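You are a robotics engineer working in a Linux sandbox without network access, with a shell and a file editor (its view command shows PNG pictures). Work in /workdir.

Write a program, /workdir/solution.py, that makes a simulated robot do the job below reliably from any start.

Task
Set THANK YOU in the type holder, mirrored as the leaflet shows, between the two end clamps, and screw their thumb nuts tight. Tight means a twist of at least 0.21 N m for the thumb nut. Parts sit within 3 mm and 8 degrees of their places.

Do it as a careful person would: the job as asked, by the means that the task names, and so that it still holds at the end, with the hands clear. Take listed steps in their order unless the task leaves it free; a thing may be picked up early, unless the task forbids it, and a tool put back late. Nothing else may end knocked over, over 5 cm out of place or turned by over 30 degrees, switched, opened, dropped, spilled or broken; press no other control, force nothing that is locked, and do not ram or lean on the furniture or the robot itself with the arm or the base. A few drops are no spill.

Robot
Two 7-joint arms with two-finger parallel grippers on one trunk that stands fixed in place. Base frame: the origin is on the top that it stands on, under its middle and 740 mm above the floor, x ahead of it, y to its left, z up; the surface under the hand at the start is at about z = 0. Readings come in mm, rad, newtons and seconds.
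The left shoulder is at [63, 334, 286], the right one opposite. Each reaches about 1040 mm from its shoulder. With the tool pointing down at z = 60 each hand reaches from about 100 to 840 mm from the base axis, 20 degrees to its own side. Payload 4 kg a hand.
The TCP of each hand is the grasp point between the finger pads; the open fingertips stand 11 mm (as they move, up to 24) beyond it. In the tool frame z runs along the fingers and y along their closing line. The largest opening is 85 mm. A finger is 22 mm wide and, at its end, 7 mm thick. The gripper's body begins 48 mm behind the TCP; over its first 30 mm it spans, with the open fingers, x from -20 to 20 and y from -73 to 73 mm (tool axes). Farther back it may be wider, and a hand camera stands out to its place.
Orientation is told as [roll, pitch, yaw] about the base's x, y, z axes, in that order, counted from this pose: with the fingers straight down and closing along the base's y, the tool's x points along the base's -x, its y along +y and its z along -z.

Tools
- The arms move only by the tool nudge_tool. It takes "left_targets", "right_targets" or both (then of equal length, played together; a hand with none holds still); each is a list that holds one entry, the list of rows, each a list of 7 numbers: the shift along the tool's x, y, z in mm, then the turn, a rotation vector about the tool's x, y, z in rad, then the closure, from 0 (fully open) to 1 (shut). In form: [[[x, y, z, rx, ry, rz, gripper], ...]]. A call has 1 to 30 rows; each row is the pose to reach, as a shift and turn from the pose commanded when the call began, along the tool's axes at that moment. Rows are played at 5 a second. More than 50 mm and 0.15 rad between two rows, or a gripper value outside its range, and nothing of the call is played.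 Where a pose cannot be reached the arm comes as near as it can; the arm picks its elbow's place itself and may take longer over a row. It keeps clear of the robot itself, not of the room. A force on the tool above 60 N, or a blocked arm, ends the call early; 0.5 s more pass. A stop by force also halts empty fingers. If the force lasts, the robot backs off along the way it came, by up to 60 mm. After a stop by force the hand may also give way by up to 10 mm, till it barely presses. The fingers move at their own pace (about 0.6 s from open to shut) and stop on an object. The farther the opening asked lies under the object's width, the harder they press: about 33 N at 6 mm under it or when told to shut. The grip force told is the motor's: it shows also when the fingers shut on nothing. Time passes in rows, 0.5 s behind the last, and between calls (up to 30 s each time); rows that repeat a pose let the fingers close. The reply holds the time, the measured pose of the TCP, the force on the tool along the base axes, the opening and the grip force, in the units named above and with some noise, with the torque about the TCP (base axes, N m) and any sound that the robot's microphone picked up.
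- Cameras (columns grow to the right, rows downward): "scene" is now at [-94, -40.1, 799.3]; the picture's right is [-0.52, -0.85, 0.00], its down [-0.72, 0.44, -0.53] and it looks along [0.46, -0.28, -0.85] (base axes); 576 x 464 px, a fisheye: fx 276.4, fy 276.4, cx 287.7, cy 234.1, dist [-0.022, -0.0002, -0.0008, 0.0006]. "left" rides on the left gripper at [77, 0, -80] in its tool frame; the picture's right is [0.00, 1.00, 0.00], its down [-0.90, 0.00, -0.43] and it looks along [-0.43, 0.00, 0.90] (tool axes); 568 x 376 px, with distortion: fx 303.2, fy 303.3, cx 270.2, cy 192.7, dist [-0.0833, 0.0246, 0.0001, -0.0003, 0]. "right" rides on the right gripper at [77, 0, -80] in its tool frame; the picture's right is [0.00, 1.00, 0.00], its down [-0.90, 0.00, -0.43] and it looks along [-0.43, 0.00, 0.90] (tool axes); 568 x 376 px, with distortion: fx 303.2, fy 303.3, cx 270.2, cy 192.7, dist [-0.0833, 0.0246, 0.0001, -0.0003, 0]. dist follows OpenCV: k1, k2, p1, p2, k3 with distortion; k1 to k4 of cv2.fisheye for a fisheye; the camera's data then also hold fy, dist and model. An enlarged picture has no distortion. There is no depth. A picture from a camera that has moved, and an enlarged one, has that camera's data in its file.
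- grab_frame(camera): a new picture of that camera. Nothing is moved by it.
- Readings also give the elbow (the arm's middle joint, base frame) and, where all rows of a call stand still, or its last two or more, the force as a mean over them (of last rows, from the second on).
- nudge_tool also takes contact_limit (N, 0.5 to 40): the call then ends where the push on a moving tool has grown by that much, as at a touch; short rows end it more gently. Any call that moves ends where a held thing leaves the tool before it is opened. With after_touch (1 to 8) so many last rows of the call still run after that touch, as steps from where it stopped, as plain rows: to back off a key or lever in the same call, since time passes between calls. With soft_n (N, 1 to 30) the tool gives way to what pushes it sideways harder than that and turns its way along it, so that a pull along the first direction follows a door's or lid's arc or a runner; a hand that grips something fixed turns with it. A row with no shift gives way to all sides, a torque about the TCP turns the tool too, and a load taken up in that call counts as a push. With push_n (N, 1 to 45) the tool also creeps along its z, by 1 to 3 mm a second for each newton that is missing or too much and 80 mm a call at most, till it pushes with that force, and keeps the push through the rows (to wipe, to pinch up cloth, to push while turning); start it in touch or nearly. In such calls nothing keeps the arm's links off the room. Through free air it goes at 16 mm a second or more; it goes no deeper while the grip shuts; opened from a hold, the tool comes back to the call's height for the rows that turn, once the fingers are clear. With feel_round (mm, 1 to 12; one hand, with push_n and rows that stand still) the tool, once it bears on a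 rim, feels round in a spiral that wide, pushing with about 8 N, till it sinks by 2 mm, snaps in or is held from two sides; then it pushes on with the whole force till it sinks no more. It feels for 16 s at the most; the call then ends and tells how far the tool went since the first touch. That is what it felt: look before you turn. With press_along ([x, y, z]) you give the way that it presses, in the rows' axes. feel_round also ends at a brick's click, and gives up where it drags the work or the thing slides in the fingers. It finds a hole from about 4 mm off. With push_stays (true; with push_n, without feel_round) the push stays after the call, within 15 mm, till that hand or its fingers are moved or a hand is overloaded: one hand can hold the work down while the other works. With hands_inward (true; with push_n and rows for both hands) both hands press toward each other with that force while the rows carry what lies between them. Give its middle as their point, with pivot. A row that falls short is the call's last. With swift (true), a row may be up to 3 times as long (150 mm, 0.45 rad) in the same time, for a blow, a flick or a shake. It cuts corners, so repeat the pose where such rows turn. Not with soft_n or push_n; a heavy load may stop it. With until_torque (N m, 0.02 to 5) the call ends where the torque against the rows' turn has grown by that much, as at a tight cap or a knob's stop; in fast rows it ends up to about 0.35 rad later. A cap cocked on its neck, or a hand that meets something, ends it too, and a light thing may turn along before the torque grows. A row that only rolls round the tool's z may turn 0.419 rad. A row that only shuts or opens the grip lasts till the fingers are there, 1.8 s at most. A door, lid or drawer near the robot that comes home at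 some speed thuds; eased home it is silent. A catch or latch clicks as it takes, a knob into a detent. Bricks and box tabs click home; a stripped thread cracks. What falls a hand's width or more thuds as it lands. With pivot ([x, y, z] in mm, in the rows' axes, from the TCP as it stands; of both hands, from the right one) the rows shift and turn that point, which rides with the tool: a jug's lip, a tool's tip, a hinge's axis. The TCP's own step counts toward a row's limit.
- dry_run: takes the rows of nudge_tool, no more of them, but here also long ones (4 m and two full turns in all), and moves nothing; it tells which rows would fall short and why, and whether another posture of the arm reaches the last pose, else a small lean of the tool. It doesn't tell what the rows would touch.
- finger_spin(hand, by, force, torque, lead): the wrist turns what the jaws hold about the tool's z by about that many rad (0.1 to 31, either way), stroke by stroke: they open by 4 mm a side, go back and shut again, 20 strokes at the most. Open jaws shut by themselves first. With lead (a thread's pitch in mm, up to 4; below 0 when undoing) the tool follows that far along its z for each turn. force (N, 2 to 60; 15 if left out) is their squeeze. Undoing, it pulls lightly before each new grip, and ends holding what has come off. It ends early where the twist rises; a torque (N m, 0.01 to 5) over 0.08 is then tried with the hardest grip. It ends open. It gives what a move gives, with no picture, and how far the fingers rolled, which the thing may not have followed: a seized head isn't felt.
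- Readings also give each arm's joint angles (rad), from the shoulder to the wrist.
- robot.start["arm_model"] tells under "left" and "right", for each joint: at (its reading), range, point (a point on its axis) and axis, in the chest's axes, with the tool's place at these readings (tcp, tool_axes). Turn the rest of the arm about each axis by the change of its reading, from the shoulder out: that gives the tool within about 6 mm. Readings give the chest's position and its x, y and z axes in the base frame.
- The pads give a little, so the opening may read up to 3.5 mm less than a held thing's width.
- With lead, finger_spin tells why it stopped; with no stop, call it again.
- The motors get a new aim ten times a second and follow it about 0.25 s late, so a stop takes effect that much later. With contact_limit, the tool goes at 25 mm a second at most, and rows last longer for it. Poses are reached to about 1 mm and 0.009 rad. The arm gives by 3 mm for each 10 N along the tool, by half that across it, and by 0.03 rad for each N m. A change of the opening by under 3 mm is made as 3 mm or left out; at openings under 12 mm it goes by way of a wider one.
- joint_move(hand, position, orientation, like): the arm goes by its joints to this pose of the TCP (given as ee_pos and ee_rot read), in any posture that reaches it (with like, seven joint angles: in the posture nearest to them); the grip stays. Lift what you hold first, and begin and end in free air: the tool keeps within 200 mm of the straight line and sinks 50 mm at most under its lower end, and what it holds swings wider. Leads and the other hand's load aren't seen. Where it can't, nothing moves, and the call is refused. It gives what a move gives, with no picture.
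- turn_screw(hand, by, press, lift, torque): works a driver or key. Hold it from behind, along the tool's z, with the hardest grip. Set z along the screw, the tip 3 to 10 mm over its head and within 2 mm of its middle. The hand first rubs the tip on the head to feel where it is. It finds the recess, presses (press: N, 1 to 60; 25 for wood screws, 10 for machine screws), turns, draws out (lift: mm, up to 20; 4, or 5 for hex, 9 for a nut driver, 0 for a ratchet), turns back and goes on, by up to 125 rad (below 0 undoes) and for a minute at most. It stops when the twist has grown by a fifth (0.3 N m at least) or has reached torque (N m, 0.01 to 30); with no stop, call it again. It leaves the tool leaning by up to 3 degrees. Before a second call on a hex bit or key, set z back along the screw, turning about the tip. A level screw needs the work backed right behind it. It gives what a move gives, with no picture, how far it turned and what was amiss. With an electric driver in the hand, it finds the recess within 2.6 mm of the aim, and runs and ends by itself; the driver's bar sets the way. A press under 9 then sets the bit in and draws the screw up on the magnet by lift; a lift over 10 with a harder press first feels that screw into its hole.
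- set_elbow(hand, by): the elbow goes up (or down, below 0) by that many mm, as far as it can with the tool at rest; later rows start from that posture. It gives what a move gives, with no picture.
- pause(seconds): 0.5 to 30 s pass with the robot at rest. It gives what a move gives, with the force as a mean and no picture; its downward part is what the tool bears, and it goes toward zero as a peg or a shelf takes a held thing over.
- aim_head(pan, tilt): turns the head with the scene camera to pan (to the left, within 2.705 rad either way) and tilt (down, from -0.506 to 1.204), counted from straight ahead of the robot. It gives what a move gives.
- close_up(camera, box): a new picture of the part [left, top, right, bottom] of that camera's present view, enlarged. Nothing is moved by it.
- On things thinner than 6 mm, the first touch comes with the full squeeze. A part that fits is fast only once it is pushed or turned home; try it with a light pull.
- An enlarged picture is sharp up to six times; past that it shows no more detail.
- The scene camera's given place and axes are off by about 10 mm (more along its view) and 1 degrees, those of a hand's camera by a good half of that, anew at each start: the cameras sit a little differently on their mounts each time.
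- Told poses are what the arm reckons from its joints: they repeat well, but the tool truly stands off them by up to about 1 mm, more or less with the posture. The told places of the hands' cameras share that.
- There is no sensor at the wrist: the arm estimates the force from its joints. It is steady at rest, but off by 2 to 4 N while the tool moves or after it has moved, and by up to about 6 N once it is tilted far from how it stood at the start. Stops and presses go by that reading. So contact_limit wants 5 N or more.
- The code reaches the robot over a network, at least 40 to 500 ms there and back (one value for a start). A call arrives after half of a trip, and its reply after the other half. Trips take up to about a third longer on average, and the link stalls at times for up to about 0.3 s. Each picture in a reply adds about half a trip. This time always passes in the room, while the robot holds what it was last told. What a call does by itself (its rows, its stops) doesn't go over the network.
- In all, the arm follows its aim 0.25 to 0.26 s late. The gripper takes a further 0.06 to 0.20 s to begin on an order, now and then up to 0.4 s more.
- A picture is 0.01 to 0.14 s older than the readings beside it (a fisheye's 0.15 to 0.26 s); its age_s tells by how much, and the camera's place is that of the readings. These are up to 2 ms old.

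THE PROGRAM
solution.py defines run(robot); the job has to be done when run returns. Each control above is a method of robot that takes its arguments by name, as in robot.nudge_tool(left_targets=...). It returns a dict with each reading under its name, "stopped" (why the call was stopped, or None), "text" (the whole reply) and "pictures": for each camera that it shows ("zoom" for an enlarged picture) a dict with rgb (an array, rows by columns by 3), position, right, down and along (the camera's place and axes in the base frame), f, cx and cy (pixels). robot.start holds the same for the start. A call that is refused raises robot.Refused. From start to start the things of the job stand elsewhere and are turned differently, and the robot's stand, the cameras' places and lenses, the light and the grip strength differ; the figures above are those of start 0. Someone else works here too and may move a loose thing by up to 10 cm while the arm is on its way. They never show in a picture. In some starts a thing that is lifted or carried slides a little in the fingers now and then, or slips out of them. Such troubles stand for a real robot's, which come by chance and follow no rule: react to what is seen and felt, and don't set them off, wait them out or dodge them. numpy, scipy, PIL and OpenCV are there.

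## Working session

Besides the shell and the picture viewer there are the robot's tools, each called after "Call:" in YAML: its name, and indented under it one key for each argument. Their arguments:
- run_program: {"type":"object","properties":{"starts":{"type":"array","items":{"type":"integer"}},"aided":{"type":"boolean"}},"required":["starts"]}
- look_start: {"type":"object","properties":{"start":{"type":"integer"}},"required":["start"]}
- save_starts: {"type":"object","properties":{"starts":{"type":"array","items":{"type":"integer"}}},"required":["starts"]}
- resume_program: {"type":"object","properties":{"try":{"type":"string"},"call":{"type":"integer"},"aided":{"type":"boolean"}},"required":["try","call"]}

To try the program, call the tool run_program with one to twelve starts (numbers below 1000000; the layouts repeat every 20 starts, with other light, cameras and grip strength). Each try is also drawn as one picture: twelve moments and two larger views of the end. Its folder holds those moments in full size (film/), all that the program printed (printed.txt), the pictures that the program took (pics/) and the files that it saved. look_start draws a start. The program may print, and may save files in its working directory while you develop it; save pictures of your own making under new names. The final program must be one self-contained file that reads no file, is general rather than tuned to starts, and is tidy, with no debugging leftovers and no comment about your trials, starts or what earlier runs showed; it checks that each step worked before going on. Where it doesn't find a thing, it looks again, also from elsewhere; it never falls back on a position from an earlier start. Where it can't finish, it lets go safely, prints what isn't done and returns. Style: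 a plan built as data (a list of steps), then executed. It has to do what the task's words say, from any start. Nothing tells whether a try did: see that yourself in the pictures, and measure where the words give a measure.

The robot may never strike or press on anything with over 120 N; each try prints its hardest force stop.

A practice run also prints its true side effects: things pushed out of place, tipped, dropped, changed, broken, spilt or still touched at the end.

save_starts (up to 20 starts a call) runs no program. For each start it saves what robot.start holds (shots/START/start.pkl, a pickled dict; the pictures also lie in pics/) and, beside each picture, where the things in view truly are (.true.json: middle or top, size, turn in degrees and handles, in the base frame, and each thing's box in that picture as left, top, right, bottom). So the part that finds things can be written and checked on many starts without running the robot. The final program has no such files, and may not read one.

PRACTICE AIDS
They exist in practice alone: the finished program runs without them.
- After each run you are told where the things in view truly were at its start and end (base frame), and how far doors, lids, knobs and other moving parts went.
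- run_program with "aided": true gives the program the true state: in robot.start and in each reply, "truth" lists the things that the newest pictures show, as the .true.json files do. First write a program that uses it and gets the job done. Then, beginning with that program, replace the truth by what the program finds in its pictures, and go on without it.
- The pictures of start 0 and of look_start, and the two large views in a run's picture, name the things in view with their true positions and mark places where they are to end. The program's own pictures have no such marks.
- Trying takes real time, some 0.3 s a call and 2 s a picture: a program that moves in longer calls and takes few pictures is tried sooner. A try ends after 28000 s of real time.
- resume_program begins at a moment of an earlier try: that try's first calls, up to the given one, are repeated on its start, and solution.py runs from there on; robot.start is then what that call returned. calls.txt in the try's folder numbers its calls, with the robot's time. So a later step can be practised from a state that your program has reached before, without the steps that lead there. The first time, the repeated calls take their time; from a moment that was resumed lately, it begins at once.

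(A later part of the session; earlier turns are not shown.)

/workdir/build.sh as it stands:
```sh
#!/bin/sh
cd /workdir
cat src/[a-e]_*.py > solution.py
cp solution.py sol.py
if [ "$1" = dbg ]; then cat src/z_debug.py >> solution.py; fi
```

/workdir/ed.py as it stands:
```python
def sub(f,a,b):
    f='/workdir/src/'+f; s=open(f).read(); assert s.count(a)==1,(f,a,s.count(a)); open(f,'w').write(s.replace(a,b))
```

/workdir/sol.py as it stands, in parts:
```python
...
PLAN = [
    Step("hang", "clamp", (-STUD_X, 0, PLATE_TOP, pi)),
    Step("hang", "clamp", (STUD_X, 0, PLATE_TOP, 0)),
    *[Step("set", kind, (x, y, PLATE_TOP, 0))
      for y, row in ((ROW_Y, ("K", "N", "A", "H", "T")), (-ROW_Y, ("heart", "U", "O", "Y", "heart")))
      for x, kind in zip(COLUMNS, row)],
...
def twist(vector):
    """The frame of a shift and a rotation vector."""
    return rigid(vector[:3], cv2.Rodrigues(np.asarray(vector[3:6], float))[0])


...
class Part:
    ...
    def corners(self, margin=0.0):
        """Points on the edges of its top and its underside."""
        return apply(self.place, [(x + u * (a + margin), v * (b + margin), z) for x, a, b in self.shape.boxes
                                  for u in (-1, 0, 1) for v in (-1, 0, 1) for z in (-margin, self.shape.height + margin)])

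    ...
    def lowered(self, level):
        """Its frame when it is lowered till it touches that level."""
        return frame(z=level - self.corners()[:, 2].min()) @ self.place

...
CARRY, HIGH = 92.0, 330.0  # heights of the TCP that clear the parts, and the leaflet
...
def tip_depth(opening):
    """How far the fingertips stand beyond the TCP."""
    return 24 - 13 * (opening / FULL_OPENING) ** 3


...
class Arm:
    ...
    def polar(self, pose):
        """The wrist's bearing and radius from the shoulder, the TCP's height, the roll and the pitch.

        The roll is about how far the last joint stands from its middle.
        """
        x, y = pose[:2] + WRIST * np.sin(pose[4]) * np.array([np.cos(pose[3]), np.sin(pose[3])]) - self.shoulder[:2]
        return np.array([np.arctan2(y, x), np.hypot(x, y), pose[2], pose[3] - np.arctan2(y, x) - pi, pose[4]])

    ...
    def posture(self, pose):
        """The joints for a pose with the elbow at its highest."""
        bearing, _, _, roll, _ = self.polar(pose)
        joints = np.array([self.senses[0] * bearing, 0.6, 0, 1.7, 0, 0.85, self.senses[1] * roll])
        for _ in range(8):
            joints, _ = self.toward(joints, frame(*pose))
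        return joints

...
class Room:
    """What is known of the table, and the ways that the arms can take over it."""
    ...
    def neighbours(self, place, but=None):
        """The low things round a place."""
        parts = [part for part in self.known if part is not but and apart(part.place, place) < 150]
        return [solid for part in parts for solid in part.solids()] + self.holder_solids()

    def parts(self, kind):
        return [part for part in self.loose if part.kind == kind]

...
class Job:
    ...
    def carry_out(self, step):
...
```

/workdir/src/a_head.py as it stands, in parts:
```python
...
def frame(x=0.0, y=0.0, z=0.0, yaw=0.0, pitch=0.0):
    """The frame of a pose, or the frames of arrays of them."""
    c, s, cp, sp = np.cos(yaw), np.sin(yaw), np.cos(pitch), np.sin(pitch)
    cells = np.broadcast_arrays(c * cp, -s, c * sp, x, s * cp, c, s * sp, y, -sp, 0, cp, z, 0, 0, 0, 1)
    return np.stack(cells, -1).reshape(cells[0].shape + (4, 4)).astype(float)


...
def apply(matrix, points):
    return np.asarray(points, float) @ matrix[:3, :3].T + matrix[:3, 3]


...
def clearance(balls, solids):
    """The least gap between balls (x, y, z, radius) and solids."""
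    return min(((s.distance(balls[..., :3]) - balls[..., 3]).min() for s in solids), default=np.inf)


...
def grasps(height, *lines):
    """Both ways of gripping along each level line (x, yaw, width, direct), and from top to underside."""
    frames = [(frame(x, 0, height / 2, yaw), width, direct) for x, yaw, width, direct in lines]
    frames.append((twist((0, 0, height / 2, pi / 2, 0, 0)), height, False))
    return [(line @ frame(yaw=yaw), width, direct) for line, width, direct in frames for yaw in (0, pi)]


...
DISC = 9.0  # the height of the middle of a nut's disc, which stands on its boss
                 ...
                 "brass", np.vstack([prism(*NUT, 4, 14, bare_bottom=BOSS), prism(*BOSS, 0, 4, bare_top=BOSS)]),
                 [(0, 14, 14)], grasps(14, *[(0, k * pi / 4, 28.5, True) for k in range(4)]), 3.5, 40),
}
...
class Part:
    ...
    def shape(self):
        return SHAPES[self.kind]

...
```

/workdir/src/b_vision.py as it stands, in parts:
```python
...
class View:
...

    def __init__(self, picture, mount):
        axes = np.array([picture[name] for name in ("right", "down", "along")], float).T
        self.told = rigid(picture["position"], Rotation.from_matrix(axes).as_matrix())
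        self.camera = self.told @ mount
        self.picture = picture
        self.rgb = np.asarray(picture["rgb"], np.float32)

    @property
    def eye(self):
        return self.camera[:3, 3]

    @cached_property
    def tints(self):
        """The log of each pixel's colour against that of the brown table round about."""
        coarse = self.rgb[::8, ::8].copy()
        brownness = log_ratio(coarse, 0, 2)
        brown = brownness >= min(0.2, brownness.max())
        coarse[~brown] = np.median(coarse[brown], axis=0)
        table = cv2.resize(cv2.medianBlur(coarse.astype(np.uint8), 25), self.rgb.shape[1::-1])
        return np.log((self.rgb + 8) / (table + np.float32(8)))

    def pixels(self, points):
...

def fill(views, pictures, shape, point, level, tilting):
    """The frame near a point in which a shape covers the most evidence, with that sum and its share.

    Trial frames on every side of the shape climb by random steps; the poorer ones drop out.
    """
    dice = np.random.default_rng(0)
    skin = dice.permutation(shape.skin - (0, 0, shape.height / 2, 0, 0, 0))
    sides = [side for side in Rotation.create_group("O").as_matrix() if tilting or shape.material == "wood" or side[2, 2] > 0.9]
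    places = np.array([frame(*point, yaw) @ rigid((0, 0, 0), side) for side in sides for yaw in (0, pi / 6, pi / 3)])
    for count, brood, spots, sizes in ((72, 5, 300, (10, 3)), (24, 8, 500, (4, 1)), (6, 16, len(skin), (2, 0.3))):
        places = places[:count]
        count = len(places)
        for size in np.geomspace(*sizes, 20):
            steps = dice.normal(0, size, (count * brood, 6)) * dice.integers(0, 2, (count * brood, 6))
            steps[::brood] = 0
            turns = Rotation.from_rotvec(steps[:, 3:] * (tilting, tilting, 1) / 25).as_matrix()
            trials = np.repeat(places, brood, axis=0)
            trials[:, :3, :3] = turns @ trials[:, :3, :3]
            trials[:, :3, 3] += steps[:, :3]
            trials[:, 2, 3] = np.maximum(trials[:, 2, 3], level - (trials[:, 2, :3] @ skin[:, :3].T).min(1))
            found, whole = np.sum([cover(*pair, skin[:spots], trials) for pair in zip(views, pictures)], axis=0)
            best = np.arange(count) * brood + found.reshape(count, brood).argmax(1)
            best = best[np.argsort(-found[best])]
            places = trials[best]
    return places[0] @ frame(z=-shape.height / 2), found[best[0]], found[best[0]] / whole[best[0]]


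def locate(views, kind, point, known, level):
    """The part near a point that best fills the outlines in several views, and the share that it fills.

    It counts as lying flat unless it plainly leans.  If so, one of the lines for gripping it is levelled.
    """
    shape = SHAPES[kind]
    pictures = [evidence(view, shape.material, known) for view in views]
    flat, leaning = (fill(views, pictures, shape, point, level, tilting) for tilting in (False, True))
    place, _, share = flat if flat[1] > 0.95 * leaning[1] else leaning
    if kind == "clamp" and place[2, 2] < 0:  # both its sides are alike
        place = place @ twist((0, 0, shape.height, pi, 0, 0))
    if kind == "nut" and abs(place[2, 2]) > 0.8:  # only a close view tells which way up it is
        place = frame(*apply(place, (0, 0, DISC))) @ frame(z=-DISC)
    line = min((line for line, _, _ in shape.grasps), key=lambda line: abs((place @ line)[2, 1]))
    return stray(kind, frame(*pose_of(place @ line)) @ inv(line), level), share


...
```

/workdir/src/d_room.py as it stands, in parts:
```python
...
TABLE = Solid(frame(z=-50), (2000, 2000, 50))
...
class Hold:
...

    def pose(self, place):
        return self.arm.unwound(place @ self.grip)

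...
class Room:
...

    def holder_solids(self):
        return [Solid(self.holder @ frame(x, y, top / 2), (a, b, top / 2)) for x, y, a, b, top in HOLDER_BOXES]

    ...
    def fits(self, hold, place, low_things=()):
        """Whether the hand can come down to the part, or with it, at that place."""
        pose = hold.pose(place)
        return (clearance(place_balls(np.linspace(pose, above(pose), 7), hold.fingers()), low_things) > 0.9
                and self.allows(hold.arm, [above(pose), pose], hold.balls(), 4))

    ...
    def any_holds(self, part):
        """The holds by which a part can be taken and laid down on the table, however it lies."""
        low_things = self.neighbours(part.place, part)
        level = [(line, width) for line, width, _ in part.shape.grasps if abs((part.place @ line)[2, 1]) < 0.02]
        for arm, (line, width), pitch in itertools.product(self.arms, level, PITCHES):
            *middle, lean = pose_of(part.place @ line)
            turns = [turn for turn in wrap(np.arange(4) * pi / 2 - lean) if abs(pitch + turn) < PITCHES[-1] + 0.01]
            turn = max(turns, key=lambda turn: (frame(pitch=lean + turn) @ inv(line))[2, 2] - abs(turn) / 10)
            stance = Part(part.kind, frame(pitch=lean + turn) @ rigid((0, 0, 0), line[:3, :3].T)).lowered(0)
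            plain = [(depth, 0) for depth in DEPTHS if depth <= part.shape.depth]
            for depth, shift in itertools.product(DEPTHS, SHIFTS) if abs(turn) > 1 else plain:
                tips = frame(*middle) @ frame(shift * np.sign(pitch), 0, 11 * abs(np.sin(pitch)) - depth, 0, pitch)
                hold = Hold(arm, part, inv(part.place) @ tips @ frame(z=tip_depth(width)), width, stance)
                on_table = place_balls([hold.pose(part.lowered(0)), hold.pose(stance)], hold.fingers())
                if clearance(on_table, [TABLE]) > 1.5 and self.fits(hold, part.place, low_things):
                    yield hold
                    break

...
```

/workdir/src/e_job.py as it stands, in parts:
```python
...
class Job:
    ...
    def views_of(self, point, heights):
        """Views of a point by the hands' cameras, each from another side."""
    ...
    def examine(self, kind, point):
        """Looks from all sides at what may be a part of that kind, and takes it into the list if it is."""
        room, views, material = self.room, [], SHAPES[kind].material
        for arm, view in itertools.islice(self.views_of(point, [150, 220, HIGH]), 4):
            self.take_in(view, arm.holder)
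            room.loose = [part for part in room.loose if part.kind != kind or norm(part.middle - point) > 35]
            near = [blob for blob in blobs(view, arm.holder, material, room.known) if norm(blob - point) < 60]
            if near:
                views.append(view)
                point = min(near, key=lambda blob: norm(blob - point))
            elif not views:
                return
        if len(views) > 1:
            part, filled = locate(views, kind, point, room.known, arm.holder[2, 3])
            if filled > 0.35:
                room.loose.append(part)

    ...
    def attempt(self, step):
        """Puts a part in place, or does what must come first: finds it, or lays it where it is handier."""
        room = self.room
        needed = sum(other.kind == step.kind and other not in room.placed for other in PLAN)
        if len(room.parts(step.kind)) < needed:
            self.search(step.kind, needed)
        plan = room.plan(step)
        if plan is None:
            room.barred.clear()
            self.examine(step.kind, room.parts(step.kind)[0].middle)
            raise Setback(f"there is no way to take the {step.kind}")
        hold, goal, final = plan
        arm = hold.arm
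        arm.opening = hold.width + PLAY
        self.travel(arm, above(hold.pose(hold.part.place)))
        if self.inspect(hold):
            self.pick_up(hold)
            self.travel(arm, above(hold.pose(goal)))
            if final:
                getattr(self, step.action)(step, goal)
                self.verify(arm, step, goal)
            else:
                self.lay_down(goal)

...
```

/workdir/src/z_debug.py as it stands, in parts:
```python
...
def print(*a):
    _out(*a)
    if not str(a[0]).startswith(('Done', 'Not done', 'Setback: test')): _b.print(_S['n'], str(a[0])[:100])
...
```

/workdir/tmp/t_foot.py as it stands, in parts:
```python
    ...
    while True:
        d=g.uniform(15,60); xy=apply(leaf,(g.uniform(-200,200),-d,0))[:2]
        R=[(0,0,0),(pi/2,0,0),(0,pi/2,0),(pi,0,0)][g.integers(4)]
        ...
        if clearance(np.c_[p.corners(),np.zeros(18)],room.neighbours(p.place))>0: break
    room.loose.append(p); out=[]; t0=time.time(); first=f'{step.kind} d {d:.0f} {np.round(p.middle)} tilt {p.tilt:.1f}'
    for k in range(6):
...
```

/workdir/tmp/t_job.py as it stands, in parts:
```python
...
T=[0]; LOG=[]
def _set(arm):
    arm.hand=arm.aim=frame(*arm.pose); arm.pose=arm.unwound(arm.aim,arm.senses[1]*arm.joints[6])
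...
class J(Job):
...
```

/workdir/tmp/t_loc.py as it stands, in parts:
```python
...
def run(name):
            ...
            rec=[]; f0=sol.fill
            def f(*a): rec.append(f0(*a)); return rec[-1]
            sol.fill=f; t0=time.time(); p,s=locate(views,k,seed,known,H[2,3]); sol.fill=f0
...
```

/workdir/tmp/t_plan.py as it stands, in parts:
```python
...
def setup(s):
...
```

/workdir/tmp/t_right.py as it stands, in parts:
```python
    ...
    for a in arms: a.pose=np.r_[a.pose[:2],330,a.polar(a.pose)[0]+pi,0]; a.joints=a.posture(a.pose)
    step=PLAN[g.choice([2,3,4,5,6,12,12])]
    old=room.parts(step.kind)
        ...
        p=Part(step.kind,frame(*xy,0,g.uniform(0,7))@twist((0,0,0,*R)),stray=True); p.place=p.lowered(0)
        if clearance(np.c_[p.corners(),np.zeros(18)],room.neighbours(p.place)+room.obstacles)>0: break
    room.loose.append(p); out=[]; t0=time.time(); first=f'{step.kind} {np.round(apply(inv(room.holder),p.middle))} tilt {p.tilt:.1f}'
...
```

```bash
cd /workdir && export OMP_NUM_THREADS=1 && python3 - <<'E'
from ed import sub
sub('b_vision.py','''def fill(views, pictures, shape, point, level, tilting):
    """The frame near a point in which a shape covers the most evidence, with that sum and its share.

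    Trial frames on every side of the shape climb by random steps; the poorer ones drop out.
    """''','''def fill(views, pictures, shape, point, level, sides, tilting):
    """The frame near a point in which a shape covers the most evidence, with that sum and its share.

    Trial frames on the given sides of the shape climb by random steps; the poorer ones drop out.
    """''')
sub('b_vision.py','''    sides = [side for side in Rotation.create_group("O").as_matrix() if tilting or shape.material == "wood" or side[2, 2] > 0.9]
''','')
sub('b_vision.py','''        places = places[:count]
        count = len(places)''','''        places = np.resize(places, (count, 4, 4))''')
sub('b_vision.py','''    flat, leaning = (fill(views, pictures, shape, point, level, tilting) for tilting in (False, True))
    place, _, share = flat if flat[1] > 0.95 * leaning[1] else leaning
''','''    all_sides = Rotation.create_group("O").as_matrix()
    sides, least = ([np.eye(3)], 0.65) if kind == "nut" else (all_sides, 0.95)
    flat = fill(views, pictures, shape, point, level, sides, tilting=False)
    leaning = fill(views, pictures, shape, point, level, all_sides, tilting=True)
    place, _, share = flat if flat[1] > least * leaning[1] else leaning
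''')
sub('b_vision.py','''    if kind == "nut" and abs(place[2, 2]) > 0.8:  # only a close view tells which way up it is
        place = frame(*apply(place, (0, 0, DISC))) @ frame(z=-DISC)
''','')
sub('b_vision.py','''    It counts as lying flat unless it plainly leans.  If so, one of the lines for gripping it is levelled.
''','''    It counts as lying flat unless it plainly leans.  If so, one of the lines for gripping it is levelled.
    A flat nut is taken to be upright, as only a close view tells which way up it is.
''')
sub('a_head.py','''                 [(0, 14, 14)], grasps(14, *[(0, k * pi / 4, 28.5, True) for k in range(4)]), 3.5, 40),''',
'''                 [(0, 14.3, 6), (0, 10, 10), (0, 6, 14.3)],
                 grasps(14, *[(0, k * pi / 4, 28.5, True) for k in range(4)]), 3.5, 40),''')
sub('d_room.py','''    def pose(self, place):
        return self.arm.unwound''','''    @property
    def bites(self):
        """Whether the pads reach far enough.  A nut that they grip short of its middle is squeezed out."""
        return self.part.kind != "nut" or apply(inv(self.grip), (0, 0, DISC))[2] + tip_depth(self.width) > -2

    def pose(self, place):
        return self.arm.unwound''')
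sub('d_room.py','''                if clearance(on_table, [TABLE]) > 1.5 and self.fits(hold, part.place, low_things):''',
'''                if hold.bites and clearance(on_table, [TABLE]) > 1.5 and self.fits(hold, part.place, low_things):''')
sub('e_job.py','''        for arm, view in itertools.islice(self.views_of(point, [150, 220, HIGH]), 4):
            self.take_in''','''        for count, (arm, view) in zip(range(4), self.views_of(point, [150, 220, HIGH])):
            self.take_in''')
sub('e_job.py','''            elif not views:
                return
        if len(views) > 1:''','''            elif count and not views:
                return
        if len(views) > 1:''')
E
./build.sh; sed -i 's/def f(\*a): rec.append(f0(\*a))/def f(*a,**k): rec.append(f0(*a,**k))/' tmp/t_loc.py; sed -i 's/np.zeros(18)/np.zeros(len(p.corners()))/' tmp/t_right.py tmp/t_foot.py
(echo 022_start68 022_start60 022_start66 | ONLY="nut" xargs -n1 python3 tmp/t_loc.py) & 
sed 's/g.choice(\[2,3,4,5,6,12,12\])/12/' tmp/t_right.py > tmp/t_right_nut.py; timeout 500 python3 tmp/t_right_nut.py 1 0 1 2 3 4 5 6 7; wait
```

```text
68 320 nut true tilt 0 | flat 0 free 98 ratio 0.817 -> 0 d [ 1.22 -0.95  0.43] share 0.43 13s [0.99 1.   1.   0.96]
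STUCK left [ 246.98 -311.32   92.      1.49    0.74]
STUCK left [ 246.98 -311.32   92.      1.49    0.74]
STUCK left [ 246.98 -311.32   92.      1.49    0.74]
STUCK left [ 246.98 -311.32   92.      1.49    0.74]
STUCK left [ 246.98 -311.32   92.      1.49    0.74]
STUCK left [ 246.98 -311.32   92.      1.49    0.74]
0 nut [-155.   43.    7.] tilt 3.1 l:nut:-0.7>0.9 STUCK l:nut:-0.7>0.9 STUCK l:nut:-0.7>0.9 STUCK l:nut:-0.7>0.9 STUCK l:nut:-0.7>0.9 STUCK l:nut:-0.7>0.9 STUCK cpu 15
60 253 nut true tilt 90 | flat 0 free 91 ratio 0.369 -> 90 d [-0.18 -0.86  0.28] share 0.62 12s [0.47 0.6  0.53 0.5 ]
STUCK left [ 245.88 -309.37   92.      1.5     0.74]
STUCK left [ 245.88 -309.37   92.      1.5     0.74]
STUCK left [ 245.88 -309.37   92.      1.5     0.74]
STUCK left [ 245.88 -309.37   92.      1.5     0.74]
STUCK left [ 245.88 -309.37   92.      1.5     0.74]
STUCK left [ 245.88 -309.37   92.      1.5     0.74]
0 nut [-219.   23.    7.] tilt 3.1 l:nut:-0.7>0.9 STUCK l:nut:-0.7>0.9 STUCK l:nut:-0.7>0.9 STUCK l:nut:-0.7>0.9 STUCK l:nut:-0.7>0.9 STUCK l:nut:-0.7>0.9 STUCK cpu 14
66 244 nut true tilt 180 | flat 0 free 180 ratio 0.852 -> 0 d [ 0.46  1.53 -0.  ] share 0.53 12s [0.86 1.   0.97 0.99]
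0 nut [-340.   49.    7.] tilt 3.1 l:nut:-0.7>0.9 r:nut:0.0>0.0 r:nut:-0.7>0.9 r:nut:-0.0>-0.0F cpu 7
1 nut [ 43. -84.  14.] tilt 1.6 r:nut:-0.7>0.9 r:nut:-0.0>-0.0F cpu 1
66 258 nut true tilt 180 | flat 0 free 180 ratio 0.857 -> 0 d [0.17 1.02 0.  ] share 0.55 13s [0.88 0.97 1.   0.99]
1 nut [-93.  90.  14.] tilt 1.6 l:nut:-0.0>-0.0 l:nut:-0.7>0.9 l:nut:-0.0>-0.0F cpu 3
1 nut [-174.   14.   14.] tilt 1.6 l:nut:-0.0>0.0 l:nut:0.8>-0.8 l:nut:-0.0>-0.0F cpu 4
STUCK left [ 380.51 -268.51   92.      1.83    0.75]
STUCK left [ 355.95 -273.07   92.      1.77    0.74]
STUCK left [ 355.95 -273.07   92.      1.77    0.74]
STUCK left [ 355.95 -273.07   92.      1.77    0.74]
STUCK left [ 355.95 -273.07   92.      1.77    0.74]
STUCK left [ 355.95 -273.07   92.      1.77    0.74]
2 nut [-252.    3.    7.] tilt 3.1 l:nut:-0.7>0.9 STUCK l:nut:-0.7>0.9 STUCK l:nut:-0.7>0.9 STUCK l:nut:-0.7>0.9 STUCK l:nut:-0.7>0.9 STUCK l:nut:-0.7>0.9 STUCK cpu 14
STUCK left [ 364.17 -278.49   92.      1.78    0.74]
STUCK left [ 364.17 -278.49   92.      1.78    0.74]
STUCK left [ 364.17 -278.49   92.      1.78    0.74]
STUCK left [ 364.17 -278.49   92.      1.78    0.74]
STUCK left [ 364.17 -278.49   92.      1.78    0.74]
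STUCK left [ 364.17 -278.49   92.      1.78    0.74]
2 nut [-185.   29.    7.] tilt 3.1 l:nut:-0.7>0.9 STUCK l:nut:-0.7>0.9 STUCK l:nut:-0.7>0.9 STUCK l:nut:-0.7>0.9 STUCK l:nut:-0.7>0.9 STUCK l:nut:-0.7>0.9 STUCK cpu 13
2 nut [-149.   52.   14.] tilt 1.6 l:nut:-0.0>-0.0 l:nut:-0.7>0.9 l:nut:-0.0>-0.0F cpu 5
3 nut [-251.   95.   14.] tilt 1.6 l:nut:-0.0>0.0 l:nut:-0.7>0.9 l:nut:-0.0>-0.0F cpu 3
3 nut [-233.  101.   14.] tilt 1.6 l:nut:0.0>0.0 l:nut:-0.7>0.9 l:nut:-0.0>-0.0F cpu 3
3 nut [-254.   99.   14.] tilt 1.6 l:nut:0.0>0.0 l:nut:-0.7>0.9 l:nut:-0.0>-0.0F cpu 5
4 nut [-208.  106.   14.] tilt 1.6 l:nut:0.0>0.0 l:nut:-0.7>0.9 l:nut:-0.0>-0.0F cpu 2
4 nut [-259.  109.    7.] tilt 3.1 l:nut:-0.7>0.9 r:nut:-0.7>0.9 r:nut:-0.0>-0.0F cpu 6
4 nut [-268.  173.    7.] tilt 3.1 l:nut:-0.7>0.9 r:nut:-0.8>0.8 r:nut:-0.0>-0.0F cpu 4
5 nut [-328.   95.    7.] tilt 3.1 l:nut:-0.7>0.9 l:nut:-0.7>0.9 l:nut:-0.0>-0.0F cpu 3
5 nut [-148.   48.   14.] tilt 1.6 l:nut:-0.7>0.9 l:nut:-0.0>-0.0F cpu 2
5 nut [-237.   71.   14.] tilt 1.6 l:nut:0.0>-0.0 l:nut:-0.7>0.9 r:nut:-0.0>-0.0F cpu 2
STUCK left [ 452.35 -219.01   92.      2.55    0.74]
STUCK left [ 452.35 -219.01   92.      2.55    0.74]
STUCK left [ 452.35 -219.01   92.      2.55    0.74]
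STUCK left [ 452.35 -219.01   92.      2.55    0.74]
STUCK left [ 452.35 -219.01   92.      2.55    0.74]
STUCK left [ 452.35 -219.01   92.      2.55    0.74]
6 nut [-298.  157.    7.] tilt 3.1 l:nut:-0.7>0.9 STUCK l:nut:-0.7>0.9 STUCK l:nut:-0.7>0.9 STUCK l:nut:-0.7>0.9 STUCK l:nut:-0.7>0.9 STUCK l:nut:-0.7>0.9 STUCK cpu 15
6 nut [-300.  165.   14.] tilt 1.6 r:nut:-0.0>-0.0 l:nut:0.8>-0.8 l:nut:-0.0>-0.0F cpu 3
6 nut [-152.   55.    7.] tilt 3.1 l:nut:-0.7>0.9 r:nut:-0.0>-0.0 r:nut:-0.7>0.9 r:nut:-0.0>-0.0F cpu 8
7 nut [-146.   77.   14.] tilt 1.6 l:nut:-0.0>-0.0 l:nut:0.8>-0.8 l:nut:-0.0>-0.0F cpu 6
7 nut [-197.   55.   14.] tilt 1.6 l:nut:-0.7>0.9 l:nut:-0.0>-0.0F cpu 1
7 nut [-119.  122.    7.] tilt 3.1 l:nut:-0.7>0.9 l:nut:0.0>0.0 l:nut:-0.7>0.9 l:nut:-0.0>-0.0F cpu 6
```

```bash
cd /workdir && export OMP_NUM_THREADS=1 && cat > tmp/t_stuck.py <<'E'
import sys; sys.path.insert(0,'/workdir/tmp')
from t_plan import *
arms,room=setup(0); a=arms[0]
print(a.limits.T)
for p in ([246.98,-311.32,92,1.49,0.74],[355.95,-273.07,92,1.77,.74],[452.35,-219.01,92,2.55,.74]):
    p=np.array(p); 
    for pitch in (0.5,0.6,0.7,0.74,0.8,0.87):
        p[4]=pitch; print(a.polar(p),a.posture(p))
E
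python3 tmp/t_stuck.py
```

```text
[[-3.05  0.   -3.05  0.03 -3.05  0.   -3.05]
 [ 3.05  2.2   3.05  2.53  3.05  2.04  3.05]]
[ -1.19 532.18  92.    -0.46   0.5 ] [ 1.19  0.8   0.    1.52 -0.55  0.42  0.93]
[ -1.16 508.77  92.    -0.49   0.6 ] [ 1.16  0.79  0.    1.62 -0.98  0.33  1.37]
[ -1.14 487.18  92.    -0.51   0.7 ] [ 1.14  0.79  0.    1.71 -1.56  0.32  1.96]
[ -1.13 479.09  92.    -0.52   0.74] [ 1.13  0.8   0.    1.74 -1.76  0.35  2.18]
[ -1.12 467.59  92.    -0.53   0.8 ] [ 1.11  0.81  0.    1.79 -2.    0.41  2.42]
[ -1.1  455.16  92.    -0.55   0.87] [ 1.1   0.83  0.    1.84 -2.18  0.51  2.62]
[ -1.04 529.79  92.    -0.33   0.5 ] [ 1.04  0.8   0.    1.53 -0.45  0.37  0.71]
[ -1.03 504.94  92.    -0.35   0.6 ] [ 1.02  0.78  0.    1.64 -0.92  0.24  1.2 ]
[ -1.01 481.87  92.    -0.36   0.7 ] [ 1.01  0.78  0.    1.73 -1.75  0.24  2.03]
[ -1.   473.2   92.    -0.37   0.74] [ 1.    0.79  0.    1.77 -2.01  0.27  2.3 ]
[ -0.99 460.81  92.    -0.38   0.8 ] [ 0.99  0.8   0.    1.82 -2.27  0.36  2.57]
[ -0.98 447.36  92.    -0.39   0.87] [ 0.97  0.78  0.    1.88 -2.59  0.42  2.9 ]
[ -1.05 538.56  92.     0.46   0.5 ] [ 1.04  0.81  0.    1.49  0.53  0.43 -0.89]
[ -1.07 515.04  92.     0.48   0.6 ] [ 1.07  0.8   0.    1.6   0.94  0.33 -1.31]
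[ -1.09 493.33  92.     0.5    0.7 ] [ 1.09  0.8   0.    1.69  1.52  0.31 -1.91]
[ -1.1  485.2   92.     0.51   0.74] [ 1.1   0.81  0.    1.72  1.73  0.34 -2.13]
[ -1.12 473.63  92.     0.52   0.8 ] [ 1.11  0.82  0.    1.77  1.98  0.4  -2.4 ]
[ -1.13 461.12  92.     0.54   0.87] [ 1.13  0.83  0.    1.81  2.18  0.49 -2.61]
```

```bash
cd /workdir && cat tmp/t_job.py
```

```text
"""kinematic dry run of the whole Job logic with true perception"""
import sys; sys.path.insert(0,'/workdir/tmp')
from t_plan import *
T=[0]; LOG=[]
def _set(arm):
    arm.hand=arm.aim=frame(*arm.pose); arm.pose=arm.unwound(arm.aim,arm.senses[1]*arm.joints[6])
def play(arm,path,**o):
    for F in frame(*np.array(path).T):
        for _ in range(3): arm.joints,_=arm.toward(arm.joints,F,True)
    T[0]+=len(path)/5+.8; arm.pose=np.array(path[-1]); _set(arm)
    g=min(clearance(np.c_[np.array([s.place[:3,3] for s in a.solids()]),[s.radius for s in a.solids()]],b.solids()) for a,b in (arm.both,arm.both[::-1]))
    if g<5: print('   ARMS CLOSE',round(g))
def would_pass(arm,path): return arm.spare(arm.follow(arm.joints,np.array(path),True)[0]).min()>0
def raise_elbow(arm):
    q=arm.posture(arm.pose); T[0]+=1.5
    if arm.spare(q).min()>0: arm.joints=q
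def unfold(arm,pose): arm.pose=pose; arm.joints=arm.posture(pose); _set(arm); T[0]+=17
def set_opening(arm,o):
    arm.opening=o; arm.width=o if o else arm.job.want; T[0]+=1.5
Arm.play,Arm.would_pass,Arm.raise_elbow,Arm.unfold,Arm.set_opening=play,would_pass,raise_elbow,unfold,set_opening
Arm.spin=lambda arm,*a: True
class V: picture=1
Arm.look=lambda arm: V
class J(Job):
    def inspect(s,hold): s.want=hold.width; return True
    def check_hold(s): pass
    def check_stand(s,l): pass
    def take_in(s,*a): pass
    def hang(s,step,goal,depth=2.5): s.lower(goal,(0,0)); s.let_go()
    def verify(s,arm,step,goal): s.lift(arm); s.room.placed[step]=Part(step.kind,goal)
    def examine(s,*a): print("   examine")
    def search(s,kind,n): pass
def go(s,seed):
    arms,room=setup(s); T[0]=0; t0=time.time()
    if seed: shuffle(room,seed*100+s)
    j=J.__new__(J); j.arms=arms; j.room=room; j.hold=None; j.robot=type("R",(),{"Refused":KeyError})
    for a in arms: a.both=arms; a.job=j
    sol.fit=lambda *a:(None,1,None); sol.trace=lambda *a:None; sol.calibrate=lambda *a:(np.eye(4),room.holder,0); sol.View=lambda *a:V
    print('START',s,'rests',[len(list(room.rests(a))) for a in arms])
    try:
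        j.get_ready() if hasattr(j,'get_ready') else [(a.pose[2]<HIGH and a.move(above(a.pose,HIGH)), a.joints[1]<0 and a.unfold(next(p for p in room.rests(a) if p[2]>=330))) for a in arms]
        next(j.views_of(room.holder[:3,3],[HIGH]))
        n={a:len(j.calibrate_hand(a)) for a in sorted(arms,key=lambda a:apart(a.hand,room.holder))}
    except Setback as e: print('survey',e); return
    room.arms=[a for a in arms if n[a]]
    for step in PLAN:
        try: room.parts(step.kind) and j.carry_out(step)
        except Impasse: print("FAILED",step,[pose_of(p.place) for p in room.parts(step.kind)]); break
    j.finish()
    print('  views',[n[a] for a in arms],'t',round(T[0]),'cpu',round(time.time()-t0),'end z',[round(a.pose[2]) for a in arms]); sys.stdout.flush()
sol.print=lambda *a: None if a[0].startswith('Done') else print('   ',*a)
if __name__=='__main__':
    for s in sys.argv[2:]: go(int(s),int(sys.argv[1]))
```

```bash
cd /workdir && export OMP_NUM_THREADS=1 && cat > tmp/t_tip.py <<'E'
"""whole Job logic, kinematic: one tipped part somewhere on its way"""
import sys; sys.path.insert(0,'/workdir/tmp')
from t_job import *
g=np.random.default_rng(int(sys.argv[1])); OUT=[]
_plan=Room.plan
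def plan(room,step):
    r=_plan(room,step)
    OUT.append('NONE' if r is None else f'{r[0].arm.name[0]}:{r[0].part.kind}:{r[0].pose(r[0].part.place)[4]:.1f}>{r[0].pose(r[1])[4]:.1f}'+'F'*r[2]); return r
Room.plan=plan
sol.print=lambda *a: None if a[0].startswith('Done') else OUT.append('['+a[0][9:45]+']')
for s in map(int,sys.argv[2:]):
  for trial in range(3):
    arms,room=setup(s); OUT.clear(); T[0]=0
    j=J.__new__(J); j.arms=arms; j.room=room; j.hold=None; j.robot=type("R",(),{"Refused":KeyError})
    for a in arms:
        a.both=arms; a.job=j; a.pose=np.r_[a.pose[:2],330,a.polar(a.pose)[0]+pi,0]; a.joints=a.posture(a.pose); _ = __import__('t_job')._set(a)
    step=PLAN[g.choice([2,3,12,12,12])]
    old=room.parts(step.kind)
    if not old: continue
    room.loose=[p for p in room.loose if p.kind!=step.kind]
    while True:
        xy=old[0].place[:2,3]+(room.holder[:2,3]-old[0].place[:2,3])*g.uniform(0,1)+g.normal(0,40,2)
        R=[(pi/2,0,0),(0,pi/2,0),(pi,0,0),(pi,0,0)][g.integers(4)]
        p=Part(step.kind,frame(*xy,0,g.uniform(0,7))@twist((0,0,0,*R)),stray=True); p.place=p.lowered(0)
        if clearance(np.c_[p.corners(),np.zeros(len(p.corners()))],room.neighbours(p.place)+room.obstacles)>0: break
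    room.loose.append(p); t0=time.time(); first=f'{step.kind} {np.round(apply(inv(room.holder),p.middle))} tilt {p.tilt:.1f}'
    try: j.carry_out(step); r='ok'
    except Impasse: r='FAILED'
    print(s,r,first,*OUT[:14],f't {T[0]:.0f} cpu {time.time()-t0:.0f}',flush=True)
E
(timeout 570 python3 tmp/t_tip.py 1 0 1 2 3 4 5 6 7 8 > tmp/o1.txt 2>&1 &  timeout 570 python3 tmp/t_tip.py 2 9 10 11 12 13 14 16 17 18 19 > tmp/o2.txt 2>&1; wait); cat tmp/o1.txt tmp/o2.txt | cut -c1-260
```

```text
0 ok nut [-227.   23.    7.] tilt 3.1 l:nut:-0.7>0.9 [the left arm cannot go the way that ] r:nut:-0.7>0.9 r:nut:-0.0>-0.0F t 85 cpu 5
0 ok nut [-175.   14.    7.] tilt 3.1 l:nut:-0.7>0.9 [the left arm cannot go the way that ] r:nut:-0.7>0.9 r:nut:-0.0>-0.0F t 89 cpu 7
0 ok nut [-38.  78.  14.] tilt 1.6 l:nut:-0.0>-0.0 r:nut:-0.8>0.8 r:nut:-0.0>-0.0F t 82 cpu 14
1 ok K [ 53. -78.  14.] tilt 3.1 r:K:-0.7>0.9 l:K:-0.7>0.9 [the left arm cannot go the way that ] l:K:0.2>0.2 l:K:0.0>-0.0F t 106 cpu 14
1 ok nut [-265.   52.    7.] tilt 3.1 l:nut:-0.7>0.9 l:nut:-0.7>0.9 l:nut:-0.0>-0.0F t 76 cpu 5
1 ok nut [-344.  128.    7.] tilt 3.1 l:nut:-0.7>0.9 l:nut:-0.0>-0.0 l:nut:-0.7>0.9 l:nut:-0.0>-0.0F t 90 cpu 8
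2 ok nut [-209.   66.   14.] tilt 1.6 l:nut:-0.7>0.9 l:nut:-0.0>-0.0F t 44 cpu 2
2 ok nut [-215.   21.    7.] tilt 3.1 l:nut:-0.7>0.9 l:nut:-0.7>0.9 l:nut:-0.0>-0.0F t 67 cpu 5
2 ok K [ 115. -110.   16.] tilt 1.6 l:K:-0.0>0.0 l:K:-0.7>0.9 l:K:-0.0>-0.0F t 70 cpu 11
3 ok nut [-200.  117.   14.] tilt 1.6 l:nut:-0.7>0.9 l:nut:-0.0>-0.0F t 50 cpu 2
3 ok nut [-144.  121.    7.] tilt 3.1 l:nut:-0.7>0.9 l:nut:-0.7>0.9 l:nut:-0.0>-0.0F t 75 cpu 6
3 ok N [ -83. -119.   14.] tilt 3.1 l:N:-0.7>0.9 l:N:-0.7>0.9 l:N:-0.0>-0.0F t 76 cpu 5
4 ok K [  37. -157.   14.] tilt 3.1 r:K:-0.7>0.9 r:K:0.0>0.0 r:K:-0.7>0.9 r:K:-0.0>-0.0F t 95 cpu 9
4 ok nut [-348.  170.    7.] tilt 3.1 l:nut:-0.7>0.9 r:nut:-0.8>0.8 r:nut:-0.0>-0.0F t 81 cpu 5
4 ok nut [-261.  141.    7.] tilt 3.1 l:nut:-0.7>0.9 r:nut:-0.8>0.8 r:nut:-0.0>-0.0F t 79 cpu 5
5 ok N [-58. 114.  12.] tilt 1.6 l:N:-0.7>0.9 l:N:-0.0>-0.0F t 48 cpu 3
5 ok nut [-166.    6.   14.] tilt 1.6 l:nut:-0.7>0.9 l:nut:-0.0>-0.0F t 47 cpu 3
5 ok N [-172.  117.   14.] tilt 3.1 l:N:-0.7>0.9 l:N:-0.7>0.9 l:N:-0.0>-0.0F t 78 cpu 5
6 ok nut [-399.  124.   14.] tilt 1.6 r:nut:-0.0>-0.0 r:nut:-0.7>0.9 r:nut:-0.0>-0.0F t 77 cpu 9
6 ok nut [-207.   46.    7.] tilt 3.1 l:nut:-0.7>0.9 r:nut:-0.0>-0.0 r:nut:-0.7>0.9 r:nut:-0.0>-0.0F t 101 cpu 11
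6 ok N [17. 71. 14.] tilt 3.1 l:N:0.8>-0.8 l:N:-0.0>-0.0 r:N:-0.8>0.8 r:N:-0.0>-0.0F t 123 cpu 19
7 ok N [-110. -185.   14.] tilt 3.1 l:N:-0.7>0.9 l:N:-0.7>0.9 l:N:-0.0>-0.0F t 77 cpu 5
7 ok nut [-226.   38.    7.] tilt 3.1 l:nut:-0.7>0.9 l:nut:-0.0>-0.0 l:nut:-0.7>0.9 l:nut:-0.0>-0.0F t 95 cpu 10
7 ok N [-179. -114.   16.] tilt 1.6 l:N:0.7>-0.9 l:N:-0.0>-0.0F t 47 cpu 2
8 ok nut [-219.   35.   14.] tilt 1.6 r:nut:-0.0>0.0 r:nut:-0.7>0.9 r:nut:-0.0>-0.0F t 72 cpu 7
8 ok N [-71. -92.  16.] tilt 1.6 l:N:-0.0>0.0 r:N:-0.7>0.9 r:N:-0.0>-0.0F t 67 cpu 11
8 ok nut [-272.    4.    7.] tilt 3.1 l:nut:-0.7>0.9 r:nut:0.2>-0.6 l:nut:-0.7>0.9 l:nut:-0.0>-0.0F [the left arm cannot go the way that ] l:nut:-0.0>-0.0F [the left arm cannot go the way that ] l:nut:-0.0>-0.0F [the left arm cannot go the way that ] l:nut:0.0
   examine
   examine
   examine
   examine
   examine
   examine
   examine
   examine
   examine
   examine
   examine
   examine
   examine
   examine
   examine
   examine
   examine
   examine
   examine
9 FAILED nut [-169.  124.    7.] tilt 3.1 l:heart:-0.0>-0.0 NONE [there is no way to take the nut.] NONE [there is no way to take the nut.] NONE [there is no way to take the nut.] NONE [there is no way to take the nut.] NONE [there is no way to take the nut.] 
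   examine
   examine
   examine
   examine
   examine
   examine
   examine
   examine
   examine
   examine
   examine
   examine
   examine
   examine
   examine
   examine
   examine
   examine
   examine
   examine
9 FAILED nut [-194.  185.    7.] tilt 3.1 NONE [there is no way to take the nut.] NONE [there is no way to take the nut.] NONE [there is no way to take the nut.] NONE [there is no way to take the nut.] NONE [there is no way to take the nut.] NONE [there is no 
9 ok nut [-214.  212.    7.] tilt 3.1 r:nut:0.8>-0.8 r:nut:-0.0>-0.0 r:nut:0.8>-0.8 l:nut:-0.0>-0.0F t 121 cpu 10
10 ok nut [-362.   85.    7.] tilt 3.1 l:nut:-0.7>0.9 r:nut:-0.0>-0.0 r:nut:-0.7>0.9 r:nut:-0.0>-0.0F t 98 cpu 10
10 ok nut [-284.   95.    7.] tilt 3.1 l:nut:-0.7>0.9 r:nut:-0.0>-0.0 r:nut:-0.7>0.9 r:nut:-0.0>-0.0F t 98 cpu 10
10 ok nut [-381.  119.    7.] tilt 3.1 l:nut:-0.7>0.9 [the left arm cannot go the way that ] [the left arm cannot go the way that ] r:nut:-0.7>0.9 r:nut:-0.0>-0.0F t 86 cpu 6
11 ok nut [-240.   -8.    7.] tilt 3.1 l:nut:-0.7>0.9 l:nut:-0.0>0.0 l:nut:-0.7>0.9 l:nut:0.0>-0.0F t 95 cpu 10
11 ok nut [-282.   87.    7.] tilt 3.1 l:nut:-0.7>0.9 l:nut:-0.7>0.9 l:nut:-0.0>-0.0F t 78 cpu 4
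11 ok K [  82. -188.   12.] tilt 1.6 l:K:-0.7>0.9 l:K:-0.0>-0.0F t 50 cpu 2
   ARMS CLOSE 1
12 ok N [-172.   28.   14.] tilt 3.1 l:N:-0.7>0.9 l:N:-0.7>0.9 l:N:-0.0>-0.0F t 79 cpu 4
12 ok nut [-152.   81.   14.] tilt 1.6 l:nut:-0.0>-0.0 l:nut:-0.7>0.9 l:nut:-0.0>-0.0F t 66 cpu 4
```

```bash
cd /workdir && export OMP_NUM_THREADS=1 && python3 - <<'E'
from ed import sub
sub('d_room.py','''    def holder_solids(self):''','''    def relax(self):
        """Forgets the barred poses, and gives up the margin round the leaflet."""
        self.barred.clear()
        for solid in self.furniture:
            solid.radius = 0

    def holder_solids(self):''')
sub('e_job.py','''            room.barred.clear()
''','''            room.relax()
''')
E
./build.sh; sed -i "s/    room.loose.append(p); out=\[\]/    room.relax(); room.loose.append(p); out=[]/; s/d=g.uniform(15,60)/d=g.uniform(12,35)/" tmp/t_foot.py
(timeout 300 python3 tmp/t_foot.py 1 0 1 2 3 4 > tmp/o1.txt 2>&1 &  timeout 300 python3 tmp/t_foot.py 2 9 10 11 12 13 > tmp/o2.txt 2>&1; wait); cat tmp/o1.txt tmp/o2.txt | grep -v "^STUCK"| cut -c1-200
```

```text
0 N d 34 [324.  52.  12.] tilt 1.6 l:O:-0.0>-0.0 NONE cpu 3
0 K d 22 [ 515. -126.   16.] tilt 1.6 NONE cpu 1
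0 nut d 13 [ 491. -116.   14.] tilt 1.6 l:nut:-0.0>-0.0 r:nut:-0.8>0.8 r:nut:-0.0>-0.0F cpu 11
1 nut d 30 [435.   3.  14.] tilt 1.6 l:nut:0.1>0.1 r:nut:-0.7>0.9 r:nut:-0.0>-0.0F cpu 3
1 nut d 21 [441.  36.   7.] tilt 0.0 l:N:-0.0>-0.0 NONE cpu 5
1 K d 18 [452. -76.  14.] tilt 3.1 NONE cpu 2
2 nut d 29 [ 447. -196.    7.] tilt 3.1 r:nut:0.2>0.2 r:nut:-0.7>0.9 r:nut:0.0>0.0 r:nut:-0.7>0.9 l:nut:-0.0>-0.0F cpu 9
2 nut d 34 [ 441. -186.    7.] tilt 0.0 l:nut:-0.0>-0.0F cpu 0
2 N d 30 [ 460. -223.   12.] tilt 1.6 NONE cpu 1
3 N d 24 [477. 284.  14.] tilt 0.0 r:Y:0.1>0.1 NONE cpu 2
3 N d 31 [479. 252.  12.] tilt 1.6 l:Y:-0.0>-0.0 NONE cpu 3
3 nut d 15 [494. 141.   7.] tilt 0.0 NONE cpu 2
4 nut d 16 [ 610. -210.   14.] tilt 1.6 NONE cpu 1
4 K d 32 [ 613. -232.   14.] tilt 3.1 r:K:-0.7>0.9 r:K:-0.0>0.0 r:K:-0.7>0.9 r:K:0.0>-0.0F cpu 9
4 nut d 18 [380.  19.   7.] tilt 3.1 NONE cpu 2
9 nut d 19 [ 539. -259.   14.] tilt 1.6 NONE cpu 1
9 N d 29 [371. -70.  12.] tilt 1.6 NONE cpu 1
9 nut d 27 [ 467. -188.   14.] tilt 1.6 l:nut:-0.0>0.0 l:nut:-0.7>0.9 r:nut:-0.0>-0.0F cpu 13
10 nut d 27 [ 464. -105.   14.] tilt 1.6 l:nut:-0.0>0.0 l:nut:-0.7>0.9 l:nut:-0.0>-0.0F cpu 5
10 nut d 28 [462. -98.   7.] tilt 3.1 l:nut:-0.0>-0.0 l:nut:-0.7>0.9 l:nut:0.1>0.1 r:nut:-0.7>0.9 r:nut:-0.0>-0.0F cpu 21
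10 N d 24 [ 582. -259.   16.] tilt 1.6 r:N:0.7>-0.9 r:N:-0.0>-0.0F cpu 2
11 nut d 33 [ 429. -202.   14.] tilt 1.6 l:nut:0.0>0.0 l:nut:-0.7>0.9 l:nut:-0.0>-0.0F cpu 4
11 nut d 14 [465. -96.   7.] tilt 0.0 l:O:-0.0>-0.0 NONE cpu 6
11 nut d 32 [ 423. -268.   14.] tilt 1.6 r:nut:-0.0>-0.0 l:nut:-0.7>0.9 l:nut:-0.0>-0.0F cpu 4
12 nut d 26 [309. -38.  14.] tilt 1.6 r:nut:-0.7>0.9 NONE cpu 59
12 N d 26 [325. -29.  14.] tilt 3.1 NONE cpu 2
12 K d 20 [412.  72.  12.] tilt 1.6 NONE cpu 1
13 N d 13 [ 608. -195.   14.] tilt 0.0 NONE cpu 1
13 N d 31 [ 505. -118.   14.] tilt 3.1 r:N:-0.7>0.9 r:N:0.0>0.0 r:N:-0.7>0.9 r:N:-0.0>-0.0F cpu 8
13 nut d 30 [ 514. -117.   14.] tilt 1.6 l:nut:-0.0>0.0 r:nut:0.8>-0.8 l:nut:-0.0>-0.0F cpu 7
```

```bash
cd /workdir && sed -i 's/^_LIMIT = .*/_LIMIT = 2500; _NOSPIN = False; _DROP = 0/' src/z_debug.py && ./build.sh dbg && python3 -c "import solution"
```

```text
(no output)
```

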